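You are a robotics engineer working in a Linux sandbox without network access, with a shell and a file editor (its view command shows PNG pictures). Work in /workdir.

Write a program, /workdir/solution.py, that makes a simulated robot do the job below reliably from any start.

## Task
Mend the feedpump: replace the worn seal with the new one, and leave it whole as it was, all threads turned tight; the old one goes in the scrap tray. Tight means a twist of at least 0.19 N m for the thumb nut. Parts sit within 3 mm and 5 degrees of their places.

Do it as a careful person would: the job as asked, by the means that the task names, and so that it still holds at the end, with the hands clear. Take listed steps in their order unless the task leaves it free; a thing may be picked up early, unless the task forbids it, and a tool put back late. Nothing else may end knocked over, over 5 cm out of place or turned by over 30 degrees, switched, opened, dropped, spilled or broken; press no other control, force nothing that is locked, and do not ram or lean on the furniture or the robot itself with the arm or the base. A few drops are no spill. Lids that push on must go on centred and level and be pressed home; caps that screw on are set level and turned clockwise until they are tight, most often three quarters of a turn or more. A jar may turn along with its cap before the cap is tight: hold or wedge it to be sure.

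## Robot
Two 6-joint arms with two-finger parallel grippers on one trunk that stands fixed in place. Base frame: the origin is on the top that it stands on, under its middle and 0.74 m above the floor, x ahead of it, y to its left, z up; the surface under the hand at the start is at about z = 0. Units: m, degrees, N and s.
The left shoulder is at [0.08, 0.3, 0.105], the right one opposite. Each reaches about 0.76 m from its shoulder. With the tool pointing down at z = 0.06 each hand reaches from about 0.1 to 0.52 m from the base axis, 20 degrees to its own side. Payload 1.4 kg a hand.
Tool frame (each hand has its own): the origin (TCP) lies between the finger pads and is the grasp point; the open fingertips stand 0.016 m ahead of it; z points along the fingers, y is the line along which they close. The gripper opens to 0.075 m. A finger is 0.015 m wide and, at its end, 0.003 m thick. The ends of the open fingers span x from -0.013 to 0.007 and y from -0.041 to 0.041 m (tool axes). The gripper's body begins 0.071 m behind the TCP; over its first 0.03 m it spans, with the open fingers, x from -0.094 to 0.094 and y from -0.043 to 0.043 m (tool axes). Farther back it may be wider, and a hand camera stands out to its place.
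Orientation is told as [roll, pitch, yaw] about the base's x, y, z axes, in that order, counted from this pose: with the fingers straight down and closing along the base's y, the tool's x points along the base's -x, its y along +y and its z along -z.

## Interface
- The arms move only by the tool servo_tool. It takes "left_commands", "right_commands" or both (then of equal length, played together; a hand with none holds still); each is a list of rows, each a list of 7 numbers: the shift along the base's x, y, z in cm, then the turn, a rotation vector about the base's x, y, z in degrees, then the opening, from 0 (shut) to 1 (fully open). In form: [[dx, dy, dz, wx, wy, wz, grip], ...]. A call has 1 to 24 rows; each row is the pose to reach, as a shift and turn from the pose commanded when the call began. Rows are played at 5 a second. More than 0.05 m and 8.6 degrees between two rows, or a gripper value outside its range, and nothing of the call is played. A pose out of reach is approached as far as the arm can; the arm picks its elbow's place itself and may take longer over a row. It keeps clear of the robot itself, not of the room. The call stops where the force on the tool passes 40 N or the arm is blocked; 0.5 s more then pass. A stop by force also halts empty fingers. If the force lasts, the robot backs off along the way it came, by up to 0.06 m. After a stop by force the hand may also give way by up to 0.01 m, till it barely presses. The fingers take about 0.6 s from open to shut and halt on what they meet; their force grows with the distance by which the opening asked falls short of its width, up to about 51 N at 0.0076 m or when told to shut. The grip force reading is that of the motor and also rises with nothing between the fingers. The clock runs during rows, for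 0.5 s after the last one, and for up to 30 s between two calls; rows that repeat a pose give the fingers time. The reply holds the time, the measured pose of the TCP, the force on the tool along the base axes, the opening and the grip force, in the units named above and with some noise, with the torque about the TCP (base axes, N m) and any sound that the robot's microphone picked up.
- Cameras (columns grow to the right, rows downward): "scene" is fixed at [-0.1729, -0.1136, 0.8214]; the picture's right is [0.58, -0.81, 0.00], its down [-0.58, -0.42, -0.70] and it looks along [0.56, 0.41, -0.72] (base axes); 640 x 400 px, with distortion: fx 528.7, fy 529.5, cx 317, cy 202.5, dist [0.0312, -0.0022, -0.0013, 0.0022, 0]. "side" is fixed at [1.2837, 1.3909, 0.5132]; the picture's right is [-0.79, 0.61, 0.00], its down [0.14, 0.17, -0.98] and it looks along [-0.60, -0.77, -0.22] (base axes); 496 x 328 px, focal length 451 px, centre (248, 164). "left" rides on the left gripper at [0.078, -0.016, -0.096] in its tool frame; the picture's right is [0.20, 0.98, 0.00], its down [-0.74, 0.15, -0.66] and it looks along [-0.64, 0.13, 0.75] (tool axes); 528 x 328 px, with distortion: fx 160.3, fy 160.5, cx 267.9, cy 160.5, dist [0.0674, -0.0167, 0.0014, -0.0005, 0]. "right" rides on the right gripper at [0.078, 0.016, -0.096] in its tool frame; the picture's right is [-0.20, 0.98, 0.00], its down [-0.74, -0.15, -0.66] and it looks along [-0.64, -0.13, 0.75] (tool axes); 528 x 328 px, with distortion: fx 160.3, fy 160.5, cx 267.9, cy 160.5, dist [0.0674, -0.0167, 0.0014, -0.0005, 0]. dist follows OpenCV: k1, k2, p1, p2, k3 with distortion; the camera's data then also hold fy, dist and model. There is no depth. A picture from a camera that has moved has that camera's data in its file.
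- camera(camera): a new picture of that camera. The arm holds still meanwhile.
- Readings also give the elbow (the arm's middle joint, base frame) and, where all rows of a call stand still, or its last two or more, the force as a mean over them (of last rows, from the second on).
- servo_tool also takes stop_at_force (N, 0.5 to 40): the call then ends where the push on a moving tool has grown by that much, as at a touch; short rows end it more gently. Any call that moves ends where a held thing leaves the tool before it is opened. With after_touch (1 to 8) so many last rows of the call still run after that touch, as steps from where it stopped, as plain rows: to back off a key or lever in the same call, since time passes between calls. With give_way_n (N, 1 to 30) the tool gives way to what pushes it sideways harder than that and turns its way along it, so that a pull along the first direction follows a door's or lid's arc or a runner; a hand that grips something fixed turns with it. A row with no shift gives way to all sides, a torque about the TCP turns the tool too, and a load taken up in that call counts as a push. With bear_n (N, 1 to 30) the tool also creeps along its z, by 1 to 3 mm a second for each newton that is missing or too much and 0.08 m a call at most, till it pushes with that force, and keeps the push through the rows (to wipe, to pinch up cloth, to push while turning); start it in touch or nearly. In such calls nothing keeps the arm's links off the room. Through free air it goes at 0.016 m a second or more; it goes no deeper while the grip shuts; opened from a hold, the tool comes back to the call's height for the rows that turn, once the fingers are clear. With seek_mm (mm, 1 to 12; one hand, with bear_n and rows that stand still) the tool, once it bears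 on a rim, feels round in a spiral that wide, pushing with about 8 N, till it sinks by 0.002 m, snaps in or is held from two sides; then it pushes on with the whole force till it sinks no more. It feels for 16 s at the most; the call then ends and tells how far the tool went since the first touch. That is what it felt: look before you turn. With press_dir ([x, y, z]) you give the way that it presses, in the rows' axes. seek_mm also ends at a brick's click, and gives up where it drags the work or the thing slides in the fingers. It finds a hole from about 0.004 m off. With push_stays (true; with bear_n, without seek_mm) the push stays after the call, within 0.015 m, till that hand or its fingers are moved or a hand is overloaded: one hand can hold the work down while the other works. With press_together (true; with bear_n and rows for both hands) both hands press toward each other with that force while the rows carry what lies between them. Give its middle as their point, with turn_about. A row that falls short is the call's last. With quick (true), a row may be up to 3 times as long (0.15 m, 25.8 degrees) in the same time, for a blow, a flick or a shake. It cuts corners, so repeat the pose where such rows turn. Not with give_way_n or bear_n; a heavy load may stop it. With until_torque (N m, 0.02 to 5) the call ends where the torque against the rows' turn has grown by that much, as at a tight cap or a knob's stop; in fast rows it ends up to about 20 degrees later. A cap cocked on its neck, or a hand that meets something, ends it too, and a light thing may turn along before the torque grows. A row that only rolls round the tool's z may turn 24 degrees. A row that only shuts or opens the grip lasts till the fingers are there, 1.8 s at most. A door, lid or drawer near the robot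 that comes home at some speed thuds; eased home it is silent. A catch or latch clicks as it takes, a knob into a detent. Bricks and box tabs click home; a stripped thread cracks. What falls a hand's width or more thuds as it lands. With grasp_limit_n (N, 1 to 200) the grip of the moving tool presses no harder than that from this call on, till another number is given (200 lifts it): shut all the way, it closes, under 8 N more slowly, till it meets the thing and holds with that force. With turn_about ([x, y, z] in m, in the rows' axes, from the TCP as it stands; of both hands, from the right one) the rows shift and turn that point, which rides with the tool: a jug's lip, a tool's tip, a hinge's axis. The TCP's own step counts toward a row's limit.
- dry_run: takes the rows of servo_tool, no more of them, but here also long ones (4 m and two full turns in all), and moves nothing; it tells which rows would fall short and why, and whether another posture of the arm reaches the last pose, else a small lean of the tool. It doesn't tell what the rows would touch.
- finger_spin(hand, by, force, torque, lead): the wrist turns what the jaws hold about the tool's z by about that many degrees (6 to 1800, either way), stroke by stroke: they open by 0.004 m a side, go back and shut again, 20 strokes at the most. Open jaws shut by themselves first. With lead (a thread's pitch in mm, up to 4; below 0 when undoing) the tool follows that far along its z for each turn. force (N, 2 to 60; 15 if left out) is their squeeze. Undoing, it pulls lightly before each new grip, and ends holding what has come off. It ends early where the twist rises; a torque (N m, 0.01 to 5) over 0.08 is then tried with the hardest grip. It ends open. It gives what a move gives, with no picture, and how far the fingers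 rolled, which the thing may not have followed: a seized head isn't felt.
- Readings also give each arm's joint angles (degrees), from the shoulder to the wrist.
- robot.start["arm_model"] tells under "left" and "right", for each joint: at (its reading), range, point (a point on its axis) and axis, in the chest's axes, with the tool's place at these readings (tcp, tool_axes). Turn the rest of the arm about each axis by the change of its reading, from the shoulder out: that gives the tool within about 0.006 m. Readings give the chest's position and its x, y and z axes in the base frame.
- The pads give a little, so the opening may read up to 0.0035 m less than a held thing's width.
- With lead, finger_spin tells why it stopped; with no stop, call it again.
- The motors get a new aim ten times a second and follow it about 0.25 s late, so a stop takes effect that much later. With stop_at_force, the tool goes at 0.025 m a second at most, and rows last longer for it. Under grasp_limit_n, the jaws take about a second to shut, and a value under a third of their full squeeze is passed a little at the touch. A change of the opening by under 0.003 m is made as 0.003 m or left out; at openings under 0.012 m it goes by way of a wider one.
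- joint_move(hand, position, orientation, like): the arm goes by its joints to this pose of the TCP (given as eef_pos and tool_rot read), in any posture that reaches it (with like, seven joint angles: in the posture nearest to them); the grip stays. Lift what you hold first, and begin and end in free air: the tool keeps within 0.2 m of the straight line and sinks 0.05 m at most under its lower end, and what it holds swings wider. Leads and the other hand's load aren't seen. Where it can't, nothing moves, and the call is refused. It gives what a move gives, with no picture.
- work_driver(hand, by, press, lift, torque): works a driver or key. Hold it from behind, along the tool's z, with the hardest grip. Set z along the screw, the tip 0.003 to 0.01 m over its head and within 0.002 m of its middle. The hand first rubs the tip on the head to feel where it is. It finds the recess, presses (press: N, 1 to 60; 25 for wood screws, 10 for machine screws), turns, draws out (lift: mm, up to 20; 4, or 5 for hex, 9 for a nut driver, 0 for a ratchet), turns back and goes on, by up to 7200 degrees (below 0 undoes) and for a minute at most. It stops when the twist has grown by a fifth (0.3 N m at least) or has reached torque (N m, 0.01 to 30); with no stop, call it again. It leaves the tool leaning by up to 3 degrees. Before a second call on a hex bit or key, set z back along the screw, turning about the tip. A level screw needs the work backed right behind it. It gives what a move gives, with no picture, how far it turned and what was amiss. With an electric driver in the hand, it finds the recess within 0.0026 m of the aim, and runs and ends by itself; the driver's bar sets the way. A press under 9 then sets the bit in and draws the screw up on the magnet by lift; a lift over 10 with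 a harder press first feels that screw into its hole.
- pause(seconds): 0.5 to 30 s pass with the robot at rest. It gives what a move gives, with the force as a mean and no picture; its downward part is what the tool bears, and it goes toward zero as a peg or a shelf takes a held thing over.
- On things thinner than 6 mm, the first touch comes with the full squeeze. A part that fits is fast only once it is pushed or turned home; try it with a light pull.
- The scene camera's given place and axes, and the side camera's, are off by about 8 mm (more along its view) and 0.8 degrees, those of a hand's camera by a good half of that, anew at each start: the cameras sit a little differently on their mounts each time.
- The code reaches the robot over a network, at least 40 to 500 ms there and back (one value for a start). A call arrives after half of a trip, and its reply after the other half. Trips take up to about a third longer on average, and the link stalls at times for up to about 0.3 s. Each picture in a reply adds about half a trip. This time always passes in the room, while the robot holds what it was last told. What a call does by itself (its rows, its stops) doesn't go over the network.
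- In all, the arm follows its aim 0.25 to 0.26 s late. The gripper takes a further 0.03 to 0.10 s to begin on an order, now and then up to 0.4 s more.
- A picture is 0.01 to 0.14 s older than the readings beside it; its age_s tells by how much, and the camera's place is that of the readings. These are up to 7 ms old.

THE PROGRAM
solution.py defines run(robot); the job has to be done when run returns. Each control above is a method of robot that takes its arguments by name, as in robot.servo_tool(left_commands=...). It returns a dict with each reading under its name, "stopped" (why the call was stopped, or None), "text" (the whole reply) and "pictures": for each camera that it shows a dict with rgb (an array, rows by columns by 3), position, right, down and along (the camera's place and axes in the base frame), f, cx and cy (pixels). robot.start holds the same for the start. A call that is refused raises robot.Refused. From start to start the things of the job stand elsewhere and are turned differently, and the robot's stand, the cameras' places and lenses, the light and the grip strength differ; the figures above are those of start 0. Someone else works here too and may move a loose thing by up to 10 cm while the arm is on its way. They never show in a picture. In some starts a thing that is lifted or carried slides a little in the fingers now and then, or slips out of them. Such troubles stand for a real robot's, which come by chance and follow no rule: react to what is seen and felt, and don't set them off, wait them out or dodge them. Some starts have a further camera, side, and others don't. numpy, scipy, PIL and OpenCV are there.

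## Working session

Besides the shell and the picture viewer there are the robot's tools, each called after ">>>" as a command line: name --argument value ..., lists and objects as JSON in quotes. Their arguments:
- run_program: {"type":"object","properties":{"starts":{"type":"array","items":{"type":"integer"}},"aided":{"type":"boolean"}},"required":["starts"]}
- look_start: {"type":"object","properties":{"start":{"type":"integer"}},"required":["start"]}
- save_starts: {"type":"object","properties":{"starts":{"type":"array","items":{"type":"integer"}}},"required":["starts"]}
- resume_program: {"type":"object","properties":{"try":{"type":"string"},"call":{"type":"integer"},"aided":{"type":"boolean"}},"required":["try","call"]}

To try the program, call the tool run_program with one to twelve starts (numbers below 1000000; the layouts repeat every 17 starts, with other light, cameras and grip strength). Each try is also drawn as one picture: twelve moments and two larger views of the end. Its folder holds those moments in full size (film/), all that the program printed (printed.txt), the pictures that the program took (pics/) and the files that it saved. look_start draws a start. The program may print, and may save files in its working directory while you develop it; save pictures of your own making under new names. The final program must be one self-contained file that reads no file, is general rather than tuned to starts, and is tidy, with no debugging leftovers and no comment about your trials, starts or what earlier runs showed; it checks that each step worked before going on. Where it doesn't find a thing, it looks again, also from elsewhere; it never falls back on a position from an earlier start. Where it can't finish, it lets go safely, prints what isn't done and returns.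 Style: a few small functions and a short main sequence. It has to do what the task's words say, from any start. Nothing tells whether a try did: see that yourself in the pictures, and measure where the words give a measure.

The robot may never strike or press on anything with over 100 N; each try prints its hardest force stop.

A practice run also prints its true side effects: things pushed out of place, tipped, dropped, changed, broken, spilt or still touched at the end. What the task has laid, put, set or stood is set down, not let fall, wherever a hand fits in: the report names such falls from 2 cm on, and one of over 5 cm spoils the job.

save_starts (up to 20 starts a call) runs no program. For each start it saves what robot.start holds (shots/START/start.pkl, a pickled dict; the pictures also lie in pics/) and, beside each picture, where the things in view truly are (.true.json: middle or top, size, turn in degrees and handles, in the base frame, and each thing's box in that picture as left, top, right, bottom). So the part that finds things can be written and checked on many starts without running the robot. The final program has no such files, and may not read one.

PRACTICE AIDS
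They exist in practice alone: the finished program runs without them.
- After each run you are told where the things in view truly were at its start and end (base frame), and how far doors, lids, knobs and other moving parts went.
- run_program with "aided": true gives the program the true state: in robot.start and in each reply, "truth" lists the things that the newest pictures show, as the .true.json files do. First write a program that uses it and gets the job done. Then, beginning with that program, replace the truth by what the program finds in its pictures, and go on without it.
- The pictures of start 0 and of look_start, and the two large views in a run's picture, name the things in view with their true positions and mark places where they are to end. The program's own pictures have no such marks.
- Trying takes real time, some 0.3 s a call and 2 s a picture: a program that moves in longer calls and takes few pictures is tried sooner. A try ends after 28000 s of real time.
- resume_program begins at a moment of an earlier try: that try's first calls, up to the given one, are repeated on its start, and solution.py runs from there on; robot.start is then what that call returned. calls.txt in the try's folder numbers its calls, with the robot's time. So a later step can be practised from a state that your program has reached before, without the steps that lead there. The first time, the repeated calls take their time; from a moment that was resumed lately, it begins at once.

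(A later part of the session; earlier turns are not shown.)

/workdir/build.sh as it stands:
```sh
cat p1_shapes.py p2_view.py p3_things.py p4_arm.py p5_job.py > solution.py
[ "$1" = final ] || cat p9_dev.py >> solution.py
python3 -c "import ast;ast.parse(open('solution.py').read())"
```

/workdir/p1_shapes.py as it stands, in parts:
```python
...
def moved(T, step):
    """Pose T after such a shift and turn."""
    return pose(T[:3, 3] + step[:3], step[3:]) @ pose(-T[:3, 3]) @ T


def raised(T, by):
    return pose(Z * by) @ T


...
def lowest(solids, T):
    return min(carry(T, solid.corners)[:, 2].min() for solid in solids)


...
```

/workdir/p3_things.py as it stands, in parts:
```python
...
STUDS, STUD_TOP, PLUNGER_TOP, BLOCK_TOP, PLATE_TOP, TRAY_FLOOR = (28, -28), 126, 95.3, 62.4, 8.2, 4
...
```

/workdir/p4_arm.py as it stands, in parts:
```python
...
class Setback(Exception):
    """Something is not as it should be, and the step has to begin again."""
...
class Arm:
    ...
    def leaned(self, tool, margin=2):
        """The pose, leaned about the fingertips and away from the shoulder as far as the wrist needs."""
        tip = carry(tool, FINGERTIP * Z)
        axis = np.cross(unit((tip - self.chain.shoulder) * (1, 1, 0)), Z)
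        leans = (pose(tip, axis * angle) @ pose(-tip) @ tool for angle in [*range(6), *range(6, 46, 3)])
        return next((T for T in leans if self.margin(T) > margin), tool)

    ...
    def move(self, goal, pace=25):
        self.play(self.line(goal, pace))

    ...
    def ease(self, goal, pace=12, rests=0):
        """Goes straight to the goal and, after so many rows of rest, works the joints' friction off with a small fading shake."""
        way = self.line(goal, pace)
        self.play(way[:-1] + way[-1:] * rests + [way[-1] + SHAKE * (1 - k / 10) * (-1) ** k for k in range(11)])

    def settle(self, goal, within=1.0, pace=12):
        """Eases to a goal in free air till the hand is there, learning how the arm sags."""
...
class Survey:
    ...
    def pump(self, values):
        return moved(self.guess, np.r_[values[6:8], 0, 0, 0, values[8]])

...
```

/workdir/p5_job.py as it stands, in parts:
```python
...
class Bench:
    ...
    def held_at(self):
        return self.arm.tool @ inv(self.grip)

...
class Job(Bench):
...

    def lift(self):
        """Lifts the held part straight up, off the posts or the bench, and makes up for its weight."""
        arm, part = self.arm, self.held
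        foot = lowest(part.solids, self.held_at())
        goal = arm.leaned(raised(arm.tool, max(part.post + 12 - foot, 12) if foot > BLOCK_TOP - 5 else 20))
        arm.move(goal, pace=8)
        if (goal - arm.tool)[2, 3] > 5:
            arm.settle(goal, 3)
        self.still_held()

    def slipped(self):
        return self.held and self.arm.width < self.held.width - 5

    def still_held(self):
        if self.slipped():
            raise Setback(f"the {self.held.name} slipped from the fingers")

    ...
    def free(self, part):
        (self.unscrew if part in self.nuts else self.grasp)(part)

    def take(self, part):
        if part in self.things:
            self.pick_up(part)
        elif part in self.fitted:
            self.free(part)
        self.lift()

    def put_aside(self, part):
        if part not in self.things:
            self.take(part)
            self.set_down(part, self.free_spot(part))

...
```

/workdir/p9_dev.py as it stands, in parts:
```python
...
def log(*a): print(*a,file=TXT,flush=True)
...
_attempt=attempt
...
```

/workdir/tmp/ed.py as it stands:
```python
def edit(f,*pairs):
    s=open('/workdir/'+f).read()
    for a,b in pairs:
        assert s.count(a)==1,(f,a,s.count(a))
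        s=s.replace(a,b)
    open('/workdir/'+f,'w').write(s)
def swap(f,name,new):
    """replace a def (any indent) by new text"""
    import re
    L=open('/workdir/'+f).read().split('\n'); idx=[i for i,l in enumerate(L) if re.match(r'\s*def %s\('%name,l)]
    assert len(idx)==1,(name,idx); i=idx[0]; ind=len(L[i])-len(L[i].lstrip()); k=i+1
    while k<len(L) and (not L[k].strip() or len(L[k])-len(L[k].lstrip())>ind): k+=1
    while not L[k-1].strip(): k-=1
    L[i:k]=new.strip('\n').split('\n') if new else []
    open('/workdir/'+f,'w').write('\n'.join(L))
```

```bash
cd /workdir/tmp && cat > e65.py <<'EOF'
from ed import *
swap('p5_job.py','lift','''
    def lift(self):
        """Takes up the held part's weight, then lifts it straight off the posts. If it jams on them, sets it back."""
        arm, part, start = self.arm, self.held, self.arm.tool
        foot = lowest(part.solids, self.held_at())
        for height in sorted({12, max(part.post + 12 - foot, 12)}) if foot > BLOCK_TOP - 5 else [20]:
            goal = arm.leaned(raised(start, height))
            arm.move(goal, pace=8)
            lag = (goal - arm.tool)[2, 3]
            if height > 20 and lag > 15:
                arm.ease(start, pace=8)
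                raise Setback(f"the {part.name} jams on the way up")
            if lag > 5:
                arm.settle(goal, 3)
        self.still_held()
''')
EOF
python3 e65.py; cat > x4.py <<'EOF'
def experiment(j):
    _attempt(j,'begin',j.begin,j.recover); arm=j.arm
    for part in (*j.nuts,j.bar):
        if not _attempt(j,'aside',partial(j.put_aside,part),j.recover): return
    for cycle,tilt_by in enumerate([0,None,None,5,None]):
        armed=[tilt_by is not None]
        log('==== cycle',cycle,tilt_by)
        def step():
            if armed[0]:
                armed[0]=False; j.free(j.head); start=arm.tool; goal=arm.leaned(raised(start,76))
                if tilt_by:
                    ax=j.pump.at[:3,0]*tilt_by; goal=moved(goal,np.r_[0,0,0,ax])
                arm.move(goal,pace=8)
                if (goal-arm.tool)[2,3]>15:
                    arm.ease(start,pace=8); raise Setback('jam')
                arm.settle(arm.leaned(raised(start,76)),3)
            else: j.take(j.head)
        if not _attempt(j,'lift',step,j.recover): return
        if cycle<4 and not _attempt(j,'fit',partial(j.fit,j.head),j.recover): return
    j.put_aside(j.head); j.take(j.collar)
experiment(job)
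EOF
cd ..; echo '{"code":"/workdir/tmp/x4.py"}' > dev.json; sh build.sh
```

```text
(no output)
```

>>> run_program --starts '[257,255,287]' --aided true

```text
start 257: the program ran to its end; ended at 1248 s after 329 calls; force stops 0; side effects: pmp collar is still touched; picture: runs/038_start257/film.png
truly, at the start (base frame, m): wash block middle [0.322, 0.202, 0.054], turned -135.0 degrees; new seal middle [0.343, 0.349, 0.005], turned 82.0 degrees; pump head middle [0.322, 0.202, 0.082], turned -135.0 degrees; clamp bar middle [0.322, 0.202, 0.107], turned -135.0 degrees; thumb nut middle [0.342, 0.221, 0.117], turned -135.0 degrees; thumb nut middle [0.302, 0.182, 0.117], turned -135.0 degrees; pmp scrap top [0.18, 0.06, 0.004], turned -135.0 degrees; scrap tray middle [0.18, 0.06, 0.013], turned -135.0 degrees; leaflet middle [0.591, -0.003, 0.133], turned -122.0 degrees
truly, at the end (base frame, m): wash block middle [0.322, 0.201, 0.054], turned -135.0 degrees; support ring middle [0.322, 0.201, 0.066], turned -135.0 degrees; new seal middle [0.343, 0.349, 0.005], turned 82.0 degrees; seal collar middle [0.322, 0.202, 0.113], turned -135.0 degrees; pump head middle [0.273, 0.435, 0.02], turned -135.0 degrees; clamp bar middle [0.202, 0.161, 0.005], turned -41.0 degrees; thumb nut middle [0.439, 0.285, 0.007], turned 140.0 degrees; thumb nut middle [0.262, 0.335, 0.007], turned 158.0 degrees; worn seal middle [0.322, 0.201, 0.075], turned -135.0 degrees; pmp scrap top [0.18, 0.06, 0.004], turned -135.0 degrees; scrap tray middle [0.18, 0.06, 0.013], turned -135.0 degrees; leaflet middle [0.591, -0.003, 0.133], turned -122.0 degrees
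aside: stopped in row 11 (left hand): the held thing left the tool; the commanded pose is now the measured one

start 255: the program ran to its end; ended at 722 s after 281 calls; force stops 0; side effects: pmp collar is still touched; picture: runs/038_start255/film.png
truly, at the start (base frame, m): wash block middle [0.392, 0.272, 0.054], turned -135.0 degrees; new seal middle [0.455, 0.177, 0.005], turned 20.0 degrees; pump head middle [0.392, 0.272, 0.082], turned -135.0 degrees; clamp bar middle [0.392, 0.272, 0.107], turned -135.0 degrees; thumb nut middle [0.412, 0.292, 0.117], turned -135.0 degrees; thumb nut middle [0.373, 0.252, 0.117], turned -135.0 degrees; pmp scrap top [0.251, 0.131, 0.004], turned -135.0 degrees; scrap tray middle [0.251, 0.131, 0.013], turned -135.0 degrees; leaflet middle [0.572, -0.001, 0.133], turned -152.0 degrees
truly, at the end (base frame, m): wash block middle [0.392, 0.272, 0.054], turned -135.0 degrees; support ring middle [0.392, 0.272, 0.066], turned -135.0 degrees; new seal middle [0.455, 0.177, 0.005], turned 20.0 degrees; seal collar middle [0.394, 0.272, 0.11], turned -135.0 degrees; pump head middle [0.411, 0.46, 0.02], turned -135.0 degrees; clamp bar middle [0.268, 0.348, 0.005], turned -135.0 degrees; thumb nut middle [0.325, 0.405, 0.007], turned 127.0 degrees; thumb nut middle [0.468, 0.402, 0.007], turned -175.0 degrees; worn seal middle [0.392, 0.273, 0.075], turned -135.0 degrees; pmp scrap top [0.251, 0.131, 0.004], turned -135.0 degrees; scrap tray middle [0.251, 0.131, 0.013], turned -135.0 degrees; leaflet middle [0.572, -0.001, 0.133], turned -152.0 degrees
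lift: jam

start 287: the program ran to its end; ended at 752 s after 254 calls; force stops 0; side effects: pmp collar is still touched; picture: runs/038_start287/film.png
truly, at the start (base frame, m): wash block middle [0.235, -0.08, 0.054], turned -90.0 degrees; new seal middle [0.222, 0.154, 0.005], turned -41.0 degrees; pump head middle [0.235, -0.08, 0.082], turned -90.0 degrees; clamp bar middle [0.235, -0.08, 0.107], turned -90.0 degrees; thumb nut middle [0.235, -0.052, 0.117], turned -90.0 degrees; thumb nut middle [0.235, -0.108, 0.117], turned -90.0 degrees; pmp scrap top [0.235, -0.28, 0.004], turned -90.0 degrees; scrap tray middle [0.235, -0.28, 0.013], turned -90.0 degrees; leaflet middle [0.564, -0.105, 0.133], turned -80.0 degrees
truly, at the end (base frame, m): wash block middle [0.235, -0.08, 0.054], turned -90.0 degrees; support ring middle [0.235, -0.08, 0.066], turned -90.0 degrees; new seal middle [0.222, 0.154, 0.005], turned -41.0 degrees; seal collar middle [0.235, -0.079, 0.109], turned -89.0 degrees; pump head middle [0.111, 0.141, 0.02], turned -90.0 degrees; clamp bar middle [0.133, 0.021, 0.005], turned -90.0 degrees; thumb nut middle [0.093, -0.122, 0.007], turned -179.0 degrees; thumb nut middle [0.194, 0.059, 0.007], turned -172.0 degrees; worn seal middle [0.235, -0.08, 0.075], turned -89.0 degrees; pmp scrap top [0.235, -0.28, 0.004], turned -90.0 degrees; scrap tray middle [0.235, -0.28, 0.013], turned -90.0 degrees; leaflet middle [0.564, -0.105, 0.133], turned -80.0 degrees
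```

```bash
cd /workdir; ls; cat dev.json; cat build.sh; ls tmp | tail -30; wc -l p*.py
```

```text
build.sh
dev.json
mont.py
old
p1_shapes.py
p2_view.py
p3_things.py
p4_arm.py
p5_job.py
p9_dev.py
pics
runs
shots
solution.py
start0
tmp
{"code":"/workdir/tmp/x4.py"}
cat p1_shapes.py p2_view.py p3_things.py p4_arm.py p5_job.py > solution.py
[ "$1" = final ] || cat p9_dev.py >> solution.py
python3 -c "import ast;ast.parse(open('solution.py').read())"
q3.py
q4.py
q5.py
q6.py
q7.py
s1.pkl
s1.py
s2.py
t.py
t1.py
t10.py
t2.py
t3.py
t4.py
t5.py
t6.py
t7.py
t8.py
t9.py
td.npy
v1.py
v2.py
v3.py
v4.py
v5.py
v6.py
x1.py
x2.py
x3.py
x4.py
  167 p1_shapes.py
  179 p2_view.py
  102 p3_things.py
  229 p4_arm.py
  858 p5_job.py
  139 p9_dev.py
 1674 total
```

```bash
cd /workdir; cat p5_job.py
```

```text
# ---------------------------------------------------------------- seeing and moving about the bench

ROUND_THE_PUMP = [(0, -120, 0), (-130, -50, 0), (130, -50, 0), (-130, 70, 0), (110, 70, 0), (0, 0, 0), (-90, -210, 0), (90, -210, 0)]
CLEAR_HEIGHT, ALL_ROUND = 185, range(0, 360, 30)
BALANCE_TILTS = (52, 108)
LIFTS = (0, 10, 20, 35, 50, 70, 90, 110, 130, 155, 180)


def upright(T, height=0):
    return pose((*T[:2, 3], height), Z * np.degrees(np.arctan2(T[1, 0], T[0, 0])))


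def level(ways, T):
    """Ways along level axes, told in the frame of a thing at pose T."""
    return np.kron(np.eye(2), (inv(upright(T)) @ T)[:3, :3].T) @ ways


def tilt(T):
    return np.degrees(np.arccos(np.clip(T[2, 2], -1, 1)))


def best(options, default=None):
    """Out of pairs of an option and its score, the one with the highest score."""
    return max(options, key=lambda option: option[1], default=default)


def likeliest(views, solids, poses):
    """Out of poses at which solids look much alike, the one that fits the pictures best."""
    return max(poses, key=lambda T: sum(fit(view, solids, T, freedom(0.5))[1] + sum(view.tints(solids, T)) for view in views))


class Bench:
    """What stands where, and the arm that works among it."""

    def __init__(self, robot):
        self.robot, self.arms = robot, [Arm(robot, hand) for hand in ("left", "right")]
        self.arm = self.held = self.grip = self.rest = None
        self.pump = Thing("pump", PUMP, ALL_ROUND)
        self.tray = Thing("scrap tray", TRAY, range(0, 90, 30))
        self.nuts = [Part("thumb nut", NUT, {(0, 90): 0.95, (0, 180): 1.25}, 26, (x, 0, 117.4), STUD_TOP, thread=6.4) for x in STUDS]
        self.bar = Part("clamp bar", BAR, {(90, 0): 0.95}, 26, Z * 102.1, STUD_TOP, 4, (15, 25), ALL_ROUND)
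        self.head = Part("pump head", HEAD, dict.fromkeys([(0, 0), (0, 180), (0, 90), (0, -90), (64, 0), (-64, 0)], 1.15),
                         40, Z * 62.2, STUD_TOP, 27, (20, 30), ALL_ROUND)
        self.collar = Part("seal collar", COLLAR, {(0, 90): 0.95}, 22, Z * 80, PLUNGER_TOP)
        self.worn_seal = Part("worn seal", WORN_SEAL, {(0, 90): 0.95}, 21, Z * 70, PLUNGER_TOP)
        self.new_seal = Part("new seal", NEW_SEAL, {(0, 90): 0.95}, 21, Z * 70, PLUNGER_TOP, berth=55)
        self.leaflet = Thing("leaflet", LEAFLET, berth=40)
        self.things, self.obstacles = [self.pump, self.tray, self.new_seal], []
        self.set_fitted([self.worn_seal, self.collar, self.head, self.bar, *self.nuts])

    def set_fitted(self, parts):
        self.fitted = parts
        self.pump.solids = PUMP + POSTS + BOLTS + [solid for part in parts for solid in part.seated]

    def remove(self, part):
        self.things, part.may_hang = [thing for thing in self.things if thing is not part], False
        self.set_fitted([other for other in self.fitted if other is not part])

    def lose(self, part, near, may_hang):
        self.remove(part)
        self.things.append(part)
        self.held, part.at, part.last_at, part.may_hang = None, None, near, may_hang

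    def hand(self, tool, opening):
        """The gripper and what it holds, as (solids, pose), with the tool at this pose."""
        return [(gripper(round(opening)), tool)] + ([(self.held.solids, tool @ inv(self.grip))] if self.held else [])

    @property
    def pace(self):
        return 10 if self.held else 30

    def held_at(self):
        return self.arm.tool @ inv(self.grip)

    def others(self, but=None):
        return [(thing.solids, thing.at) for thing in self.things + self.obstacles if thing.at is not None and thing is not but]

    def room(self, hand, but=None):
        """The free space round the hand. A part that was lost over the pump may hang anywhere on its post."""
        missing = [([part.envelope], self.pump.at) for part in self.things if part.may_hang and part.at is None]
        return min(gap_between(*mine, *other) for mine in hand for other in self.others(but) + missing)

    def on_post(self, thing, T):
        return isinstance(thing, Part) and apart(T, self.pump.at @ thing.seat) < 12 and T[2, 3] > thing.home[2, 3] - 4

    def at_seat(self, part, T):
        above = (carry(T, part.middle) - carry(part.seat, part.middle))[2]
        return self.on_post(part, T) and above < 4 and (tilt(T) < 12 or part not in self.nuts)

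    def askew(self, thing, T):
        return tilt(T) > 6 or (T - self.laid(thing, T))[2, 3] > 10

    def floor(self, T):
        """The pump's plate or the tray's floor, if one of them is under this pose."""
        return next((base.solids[0] for base in (self.pump, self.tray)
                     if base.at is not None and base.solids[0].gap(carry(inv(base.at), [(*T[:2, 3], 2)])) < 0), None)

    def laid(self, thing, T):
        """Pose T, set upright on what is under it."""
        floor = isinstance(thing, Part) and self.floor(T)
        return upright(T, floor.corners[:, 2].max() if floor else 0)

    def finger_room(self, part, at, grip, opening):
        """The room round the hand in a grip on a part at this pose. What lies lower than the fingertips does not count."""
        tips = lowest(gripper(0), at @ grip) + 1.5
        tall = [([solid for solid in solids if carry(T, solid.corners)[:, 2].max() > tips], T) for solids, T in self.others(part)]
        return min(gap_between(gripper(width), raised(at @ grip, up), solids, T)
                   for solids, T in tall if solids for width, up in [(opening, 0), (opening, 12), (min(opening, part.width), 0)])

    def vacant(self, thing, T):
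        """Tells whether a thing could lie at this pose without being inside one that it cannot have pushed away."""
        core = carry(T, np.vstack([share * thing.solids[0].corners + (1 - share) * thing.middle for share in (0, 0.3, 0.6)]))
        light = POSTS if thing.round else POSTS + LEAFLET + NUT + COLLAR + NEW_SEAL
        return all(solid.gap(carry(inv(U), core)) > 0 for solids, U in self.others(thing) for solid in solids if solid not in light)

    def marked(self, view, thing, rest, turns, near):
        """Poses of a thing that lies as in `rest`, with one of its colours on a patch in the picture: a list for each patch."""
        spots = [[] for _ in range(8)]
        for solid in thing.painted:
            mark = carry(rest, solid.middle)
            for poses, spot in zip(spots, view.patches(solid, mark[2], near)):
                turned = [self.laid(thing, spot @ pose(turn=Z * turn) @ pose(-mark)) @ rest for turn in turns]
                poses += [T for T in turned if len(view.unhidden(solid.corners, thing.solids, T))]
        return [poses for poses in spots if poses]

    def hanging(self, part):
        """Poses of a part that has caught on a post."""
        posts, holes = ([part.seat[0, 3]], [0]) if part.round else [(0, *STUDS)] * 2
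        heights = np.arange(part.post, part.seat[2, 3] + 4, -max(8, part.height / 2.5))
        return [self.pump.at @ pose((post, 0, height), Z * turn) @ pose(X * hole) for post, hole, height, turn in product(posts, holes, heights, part.turns)]

    def guesses(self, view, thing, near):
        """Rough poses of a thing that is somewhere near a place, in groups: the poses, how uncertain they are, how usual."""
        for tip, usual in thing.tips.items():
            rest = thing.tipped(tip)
            spots = self.marked(view, thing, rest, ALL_ROUND if 90 in tip else thing.turns, near)
            for group in [spots[:1], spots[1:2], spots[2:]] if thing.round and 90 in tip else [spots]:
                yield sum(group, []), level(freedom((12, 12, 1), (0.3, 0.3, 15)), rest), usual
            if len(thing.tips) > 1 and not thing.round and not any(tip):
                yield sum(spots, []), freedom((12, 12, 4), 10, thing.middle), 0.85
            if thing.may_hang and thing is not self.head and tip[1] != 90:
                deck = max((part.seat[2, 3] + part.height for part in self.fitted if not part.round), default=BLOCK_TOP)
                lying = [self.pump.at @ pose((x, y, deck), Z * turn) @ rest for x, y, turn in product(range(-30, 31, 10), (-12, 0, 12), thing.turns)]
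                yield lying, freedom((6, 6, 2), 8, thing.middle), 0.9
        if thing.may_hang:
            yield [self.pump.at @ thing.seat], freedom(2), 1.1
            yield self.hanging(thing), freedom((3, 3, 5), (15, 15, 10), thing.middle), 0.85

    def shown(self, view, thing, T):
        """How far a picture would show a thing at this pose, from 0 to 1; 0 also where there is no room for it."""
        edges = len(view.edges(thing.solids, T)) / len(thing.solids[0].lines)
        return min(3 * edges - 0.6, 1) if edges > 0.2 and (self.on_post(thing, T) or self.vacant(thing, T)) else 0

    def tint(self, view, thing, T):
        """How well the colours suit a thing at this pose. The dark holes of a part do not show while it is on the studs."""
        return min(1, 2.5 * max(view.tints(thing.solids, T, holes=not self.on_post(thing, T)), default=1))

    def evidence(self, view, thing, T, share):
        return share * self.tint(view, thing, T) * self.shown(view, thing, T)

    def sightings(self, view, thing, near):
        """The poses at which a picture may show a thing: each with how clearly it does so, and how usual that pose is."""
        found = [(T, self.evidence(view, thing, T, share), usual) for starts, ways, usual in self.guesses(view, thing, near)
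                 for T, share in find(view, thing.solids, starts, ways, most=4)]
        return [one for one in found if one[1] > thing.least_fit]

    def frame(self, view, tool):
        view.eye = tool @ self.arm.mount
        view.screens = self.hand(tool, self.arm.width) + self.others()
        return view

    def look(self):
        return self.frame(self.arm.look(), self.arm.tool)

    def fit_pump(self, view, T):
        """The likeliest fit of the pump close to pose T, out of several, since its nested edges also fit a little way off."""
        def merit(found):
            off = difference(inv(found[0]) @ tool, inv(T) @ tool) / np.repeat([1.5, 0.35], 3)
            return found[1] - min(0.06, 0.005 * off @ off)

        solids, tool = self.pump.solids, self.arm.tool
        ways = freedom(1.5, 0.4, (inv(T) @ tool)[:3, 3])
        fits = [fit(view, solids, T @ pose(shift), ways) for shift in (0 * X, *(3 * np.eye(3)), *(-3 * np.eye(3)))]
        return max(fits + [follow(view, solids, T, ways)], key=merit)

    def shows_pump(self, view, T, share):
        return share > FAIR_FIT and len(view.edges(self.pump.solids, T)) > 200

    def see_pump(self):
        """Corrects the arm by the pump in a new picture."""
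        arm, pump = self.arm, self.pump
        arm.bias = np.zeros(6)
        view = self.look()
        seen, share = self.fit_pump(view, pump.at)
        shifted, better = find(view, pump.solids, [pump.at], freedom((8, 8, 1), (0.3, 0.3, 3)))[0]
        if share < FAINT_FIT or better > share + 0.08 and apart(shifted, seen) > 3:
            arm.rise(30)
            self.measure_pump()
            raise Setback("the pump was not where it had been")
        arm.bias = difference(pump.at @ inv(seen) @ arm.tool, arm.tool)
        return self.frame(view, arm.tool)

    def spot_pump(self):
        """Finds the pump roughly, with any camera. While none shows it, the hands draw back and turn, one at a time."""
        for swing, arm in product((0, 70, -70, 0), self.arms):
            views = [View(self.robot.camera(camera=name)["pictures"][name]) for name in self.robot.start["pictures"]]
            found = [(T, share * min(1, len(view.edges(self.pump.solids, T)) / 500))
                     for view in views for T, share, _ in self.sightings(view, self.pump, np.eye(4))]
            if found:
                self.pump.at = upright(best(found)[0])
                return
            arm.rise(CLEAR_HEIGHT - arm.tool[2, 3])
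            arm.move(arm.leaned(arm.above(arm.chain.shoulder + 220 * X, CLEAR_HEIGHT, swing)))
        raise Setback("the pump is nowhere to be seen")

    def measure_pump(self):
        """Looks at the pump from several sides, which also tells how the arm is off."""
        arm, pump, views, survey = self.arm, self.pump, [], None
        for back, height, swing in [(50, 185, 0), (20, 170, 60), (0, 160, 0), (20, 165, -60), (0, 158, -100), (0, 158, 100)]:
            self.travel(self.over_pump(back, height, swing), 12 if views else 25)
            view, starts = self.look(), [pump.at]
            if not views:
                starts += [upright(T) for T, *_ in self.sightings(view, pump, pump.at)[:1]]
                starts += [T @ HALF_TURN for T in starts]
            rough = [find(view, pump.solids, [T], freedom(8, 3, (inv(T) @ view.eye)[:3, 3]))[0] for T in starts]
            seen, share = best(self.fit_pump(view, T) for T in (best(rough)[0], pump.at))
            if self.shows_pump(view, seen, share):
                survey = survey or Survey(arm, upright(seen))
                pump.at = survey.add(inv(seen) @ arm.tool)
                views.append(view)
        if len(views) < 4:
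            raise Setback("the hand camera does not see the pump well")
        tools = [pump.at @ tool for _, tool in survey.sightings]
        pump.at = likeliest(list(map(self.frame, views, tools)), ONE_SIDED, [pump.at, pump.at @ HALF_TURN])
        return list(map(self.frame, views, tools))

    def find_leaflet(self, views):
        """Finds the leaflet, which leans behind the pump, as a sheet that is brighter than what surrounds it."""
        left, top_left, _, right, top_right, _ = LEAFLET[0].corners
        rim = np.vstack([segment(a, b, 15) for a, b in [(top_left, left), (left, right), (right, top_right)]])
        inward = np.cross(unit(np.cross(X, top_left - left)), rim[:, 3:])
        probes = np.array([[rim[:, :3] + side * mm * inward for mm in (3, 10, 30, 70)] for side in (1, -1)])
        greys = np.array([view.rgb.mean(axis=-1) for view in views])
        paper = np.clip(5 * (greys / np.median(greys, axis=(1, 2), keepdims=True) - 1.1), 0, 1)

        def place(values):
            return self.pump.at @ pose((*values[:2], 0), Z * values[2])

        def contrast(values):
            points, total = carry(place(values), probes), 0
            for view, image in zip(views, paper):
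                pixels = view.project(points)
                inside, outside = view.look_up(image, pixels)
                total += (inside - outside)[((pixels > 0) & (pixels < view.size)).all(axis=(0, 3))].sum()
            return total / len(views) / len(rim)
        found = differential_evolution(lambda values: -contrast(values), [(-250, 250), (80, 400), (-40, 40)], strategy="rand1bin", popsize=20, seed=0, polish=False)
        self.leaflet.at = place(found.x) if -found.fun > 0.4 else None

    def lookouts(self, place):
        """New pictures of a place from three sides, each from as low as there is room."""
        arm, pump = self.arm, self.pump
        for swing in (0, 90, -90):
            tools = (arm.leaned(arm.above(place, height, swing)) for height in range(80, 241, 20))
< truncated lines 266-521 >
...de), ways) for slide in slides]
            seen, share = best(fits)
            if share > max(GOOD_FIT, fits[0][1] + 0.1) or share > GOOD_FIT and norm((seen - self.held_at())[:3, 3]) > 4:
                self.grip = inv(seen) @ arm.tool

    def let_go(self):
        arm, part = self.arm, self.held
        arm.open(arm.width + 13)
        self.held = None
        arm.rise(part.height + 12)

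    def leave_fitted(self):
        self.set_fitted(self.fitted + [self.held])
        self.let_go()

    def grasp(self, part):
        """Takes hold of a part that rests on the pump."""
        arm, fitted = self.arm, self.fitted
        self.set_fitted([other for other in fitted if other is not part])
        grip = self.best_grip(part, self.pump.at @ part.seat, 3.5, part.post + 12 - part.seat[2, 3])
        self.set_fitted(fitted)
        self.approach(arm.leaned(raised(self.pump.at @ part.seat @ grip, part.height + 10)), part.width + 12)
        self.see_pump()
        arm.settle(self.pump.at @ part.seat @ grip, 1.5, pace=8)
        self.hold(part, self.pump.at @ part.seat)

    def shove(self, part, grips, shift):
        """Lowers the shut fingers to the best of these poses on a part, moves them by shift, and looks where the part went."""
        arm = self.arm
        grip = max(grips, key=lambda grip: sum(self.comfort(part, pose(k * shift) @ part.at, grip, 0, 20) for k in (0, 1)))
        self.approach(arm.leaned(raised(part.at @ grip, 25)), 0)
        if self.look_at(part, 4):
            arm.touch_down(part.at @ grip, 5)
            arm.move(pose(shift) @ arm.pose_at(arm.aim), pace=4)
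            arm.rise(25)
            self.hunt(part, pose(shift) @ part.at)

    def drag_clear(self, part):
        """Presses on a part that lies too close to something, and slides it into the open."""
        def gain(shift):
            gaps = np.array([self.room([(part.solids, pose(k * shift) @ part.at)], part) for k in (0, 0.1, 0.25, 0.5, 0.75, 1)])
            reach = apart(pose(shift) @ part.at, pose(self.arm.chain.shoulder))
            return min(gaps[-1], 30) + 10 * (gaps.min() - gaps[0]) + gaps[1] + min(reach, 220) / 2 - norm(shift) / 30

        shift = max((spot[:3] for length in (30, 60) for spot in circle(length, 0 * Z, 24)), key=gain)
        self.shove(part, [part.grip(20, turn, part.height - 3) @ pose(-2.5 * X) for turn in range(0, 360, 15)], shift)

    def topple(self, part):
        """Pushes over a part that lies on its side."""
        corners, facing = carry(part.at, part.solids[0].corners), unit(part.at[:3, 2] * (X + Y))
        middle = corners.mean(axis=0) * (X + Y)
        spot = middle + facing * (((corners - middle) @ facing).max() + 9) + Z * (corners[:, 2].max() - 6)
        heading = np.degrees(np.arctan2(facing[1], facing[0]))
        tools = [pose(spot, Z * (heading + turn)) @ DOWN @ pose(-FINGERTIP * Z) for turn in (90, -90, 60, -60, 120, -120, 0)]
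        self.shove(part, [inv(part.at) @ self.arm.leaned(tool) for tool in tools], 8 * Z - 44 * facing)

    def pick_up(self, part):
        """Takes a part off the bench, with the fingertips down on the bench so that its height in them is known."""
        arm, hover, opening = self.arm, part.height + 15, part.width + 12
        for _ in range(6):
            self.retrieve(part)
            grip = self.best_grip(part, part.at, 0, hover)
            suits = min(self.comfort(part, part.at, grip, opening, hover), self.best_seating(part, grip)[1])
            if self.finger_room(part, part.at, grip, opening) < 3 or suits < -20:
                (self.drag_clear if part.post == PLUNGER_TOP else self.put_right)(part)
                continue
            self.approach(arm.leaned(raised(part.at @ grip, hover)), opening)
            if self.look_at(part, 8) and self.finger_room(part, part.at, grip, opening) > 0.5:
                break
        else:
            raise Setback(f"the fingers find no way to the {part.name}")
        floor = arm.touch_down(part.at @ grip)
        part.at, view = raised(part.at, floor), self.look()
        view.shaded = True
        seen = self.check(part, view, 3)
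        at, part.at = part.at, self.laid(part, part.at)
        if not seen or abs(floor) > 10:
            part.misses.append(arm.tool)
            raise Setback(f"the fingers did not get down beside the {part.name}")
        arm.ease(raised(at @ grip, -1))
        self.hold(part, at)

    def set_down(self, part, at):
        arm = self.arm
        self.bring(raised(at, 5))
        arm.settle(arm.pose_at(arm.aim), 3)
        self.still_held()
        if not -12 < arm.touch_down(at @ self.grip) < max(12, part.height):
            self.obstacles.append(Thing("uneven spot", part.solids, at=at))
            raise Setback(f"the {part.name} would not stand there")
        self.still_held()
        part.at = upright(self.held_at(), at[2, 3]) if tilt(at) < 6 else self.held_at()
        self.things.append(part)
        self.let_go()

    def put_right(self, part):
        """Takes a part that has fallen onto its seat or lies askew or cramped, and puts it down in the open, turned toward upright."""
        arm = self.arm
        if self.at_seat(part, part.at):
            self.free(part)
        elif choice := self.righting(part):
            grip, opening, rest = choice
            self.approach(arm.leaned(raised(part.at @ grip, part.height + 20)), opening)
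            if not self.look_at(part, 6):
                return
            arm.touch_down(part.at @ grip, 5)
            self.hold(part, part.at, slack=10)
            self.rest = rest
        else:
            return (self.topple if self.askew(part, part.at) else self.drag_clear)(part)
        self.lift()
        self.set_down(part, self.free_spot(part))
        self.hunt(part, part.at)

    def align(self, part, over):
        """Brings the held part to a pose on the pump, by pictures that show both."""
        arm, grip = self.arm, self.grip
        ways = freedom((2, 2, 0.1), (1, 1, 0)) if part.round else freedom((2, 2, 1), 1.5)
        for _ in range(4):
            arm.settle(arm.leaned(self.pump.at @ over @ self.grip), 1.2)
            self.still_held()
            view = self.see_pump()
            at, share = follow(view, part.solids, arm.tool @ inv(grip), ways)
            if share > GOOD_FIT:
                self.grip = inv(at) @ arm.tool
            if apart(self.held_at(), self.pump.at @ over) < 1.2:
                break

    def put_on(self, part):
        """Sets the held part over its post and lowers it till it rests."""
        arm = self.arm
        seat = inv(self.pump.at) @ self.best_seating(part, self.grip)[0]
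        over = raised(seat, part.post + 3 - seat[2, 3])
        self.bring(self.pump.at @ over)
        for x, y in FEELING:
            self.align(part, pose((x, y, 0)) @ over)
            down = arm.leaned(self.pump.at @ pose((x, y, -10)) @ over @ self.grip)
            arm.ease(down, pace=5)
            if self.held_at()[2, 3] > part.post - 3.5:
                arm.rub(down)
            self.still_held()
            above = self.held_at()[2, 3] - part.post
            if above < -3.5:
                break
            self.grip = raised(self.grip, np.clip(above, -1, 6))
        else:
            raise Setback(f"the {part.name} did not go on")
        height = arm.touch_down(self.pump.at @ seat @ self.grip, 10)
        self.still_held()
        if abs(height) > 2.5:
            raise Setback(f"the {part.name} did not come to rest at its seat")
        self.leave_fitted()

    def round_nut(self, nut, swings, height=TURNING_HEIGHT):
        """The joint angles that turn the hand about a nut through these swings, following its thread."""
        arm, centre = self.arm, (self.pump.at @ nut.seat)[:3, 3]
        return [arm.angles_for(arm.leaned(arm.above(centre, height + swing / 200, swing), 0.5)) for swing in swings]

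    def surround(self, nut, swing):
        """Puts the open fingers round a nut."""
        arm = self.arm
        self.approach(arm.leaned(raised(arm.pose_at(self.round_nut(nut, [swing])[0]), 24)), CLEAR_OF_NUT)
        self.see_pump()
        arm.settle(arm.pose_at(self.round_nut(nut, [swing])[0]), 1.5)

    def spin(self, nut, sense, torque):
        """Turns a nut fast, up or down, stroke by stroke, till it has run its thread or the twist passes the torque."""
        arm = self.arm
        self.surround(nut, -sense * SWEEP)
        way = self.round_nut(nut, sense * np.linspace(-SWEEP, SWEEP, 10))
        for stroke in range(15):
            if stroke:
                arm.play(way[-1:] + way[::-1], [CLEAR_OF_NUT] * 11, quick=True)
            arm.play(way[:1] + way, [CLEAR_OF_NUT] + [ON_NUT] * 10, quick=True, until_torque=torque)
            if arm.stopped:
                break
        arm.open(CLEAR_OF_NUT)
        arm.back_off()

    def comes_off(self, nut):
        """Pulls lightly at a nut. Keeps hold of it if it follows."""
        arm = self.arm
        self.grasp(nut)
        arm.ease(arm.leaned(raised(arm.pose_at(arm.aim), 11)), pace=6)
        self.still_held()
        if self.held_at()[2, 3] < nut.seat[2, 3] + 5:
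            self.leave_fitted()
        return self.held is nut

    def unscrew(self, nut):
        """Turns a nut up till it comes off, and ends holding it."""
        for _ in range(6):
            if nut in self.fitted:
                self.spin(nut, 1, LOOSENING)
            if self.comes_off(nut):
                return
        raise Setback("a thumb nut does not come off")

    def twist_home(self, nut):
        """Turns a nut down slowly with the hardest grip. Tells whether the twist rose to a tight one."""
        arm = self.arm
        for torque in TIGHT:
            self.surround(nut, 40)
            arm.shut()
            gripped = arm.width > nut.width - 4
            arm.play(self.round_nut(nut, np.arange(40, -41, -5)), until_torque=torque)
            stopped = arm.stopped
            arm.open(CLEAR_OF_NUT)
            arm.back_off()
            if stopped:
                break
        return gripped and "torque" in stopped

    def stands_proud(self, nut):
        """Tells by a picture whether there is a gap between a nut and the bar."""
        view = self.see_pump()
        view.screens = self.hand(self.arm.tool, self.arm.width)
        home = self.pump.at @ nut.home
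        at, share = find(view, nut.solids[:1], [raised(home, 3)], freedom((0.3, 0.3, 3)))[0]
        return share > GOOD_FIT and (at - home)[2, 3] > 3

    def free(self, part):
        (self.unscrew if part in self.nuts else self.grasp)(part)

    def take(self, part):
        if part in self.things:
            self.pick_up(part)
        elif part in self.fitted:
            self.free(part)
        self.lift()

    def put_aside(self, part):
        if part not in self.things:
            self.take(part)
            self.set_down(part, self.free_spot(part))

    def scrap(self, part):
        arm, tray = self.arm, self.tray
        if part in self.things and self.floor(part.at) is tray.solids[0]:
            return
        self.take(part)
        for _ in range(3):
            self.travel(arm.leaned(raised(self.best_turn(part, self.laid(part, tray.at), self.grip, 60)[0] @ self.grip, 70)))
            if self.look_at(tray, 8):
                return self.set_down(part, self.best_turn(part, self.laid(part, tray.at), self.grip, 60)[0])
        raise Setback("the scrap tray does not stay put")

    def fit(self, part):
        if part not in self.fitted:
            self.take(part)
            self.put_on(part)

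    def tighten(self, nut):
        self.fit(nut)
        for _ in range(6):
            if self.twist_home(nut) and not self.stands_proud(nut):
                return
            self.spin(nut, -1, SNUG)
        raise Setback("a thumb nut does not get tight")

    def withdraw(self):
        self.travel(self.over_pump(70))

    def get_clear(self):
        """Gets the hand free and clear after a setback."""
        arm, part = self.arm, self.held
        if self.slipped():
            self.lose(part, self.held_at(), may_hang=True)
        elif part and self.at_seat(part, self.held_at()):
            self.leave_fitted()
        elif part:
            self.put_aside(part)
            self.lose(part, part.at, may_hang=False)
        arm.open(np.clip(1.3 * arm.width, 38, FULL_OPENING))
        arm.back_off()

    def retrieve(self, thing):
        """Finds a thing if it is missing, and puts it right if it does not stand on the bench."""
        if thing.at is None:
            self.hunt(thing, thing.last_at)
        for _ in range(5):
            if not self.askew(thing, thing.at):
                return
            self.put_right(thing)
        raise Setback(f"the {thing.name} does not stand upright")

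    def recover(self):
        if self.arm:
            self.get_clear()
            for thing in [thing for thing in self.things if thing.last_at is not None]:
                self.retrieve(thing)

    def unload(self):
        """Lowers the held part right where it is till something bears it, and lets go."""
        self.arm.touch_down(self.arm.tool, deepest=round(self.arm.tool[2, 3]))
        self.let_go()

    def steps(self):
        first, second = self.nuts
        return ([("find the things", self.begin)]
                + [(f"take off the {part.name}", partial(self.put_aside, part)) for part in (first, second, self.bar, self.head, self.collar)]
                + [("scrap the worn seal", partial(self.scrap, self.worn_seal))]
                + [(f"fit the {part.name}", partial(self.fit, part)) for part in (self.new_seal, self.collar, self.head, self.bar)]
                + [("screw on a thumb nut", partial(self.tighten, nut)) for nut in (second, first)]
                + [("tighten a thumb nut again", partial(self.tighten, nut)) for nut in (second, first)]
                + [("take the hand away", self.withdraw)])


def attempt(job, name, step, recover=lambda: None):
    """Tries a step till it works, a few times at most."""
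    for tries in range(6):
        try:
            if tries:
                recover()
            step()
            return True
        except (Setback, job.robot.Refused) as why:
            print(f"{name}: {why}")
    return False


def give_up(job):
    """Puts down what the hand holds, in the open if it can, and takes the hand away."""
    if job.arm:
        if not attempt(job, "get clear", job.get_clear) and job.held:
            attempt(job, "let go", job.unload)
        attempt(job, "take the hand away", job.withdraw)


def run(robot):
    job = Job(robot)
    steps = job.steps()
    for k, (name, step) in enumerate(steps):
        if not attempt(job, name, step, job.recover):
            give_up(job)
            print("Not done:", ", ".join(name for name, _ in steps[k:]))
            return
    print("The pump has its new seal and is whole again.")
```

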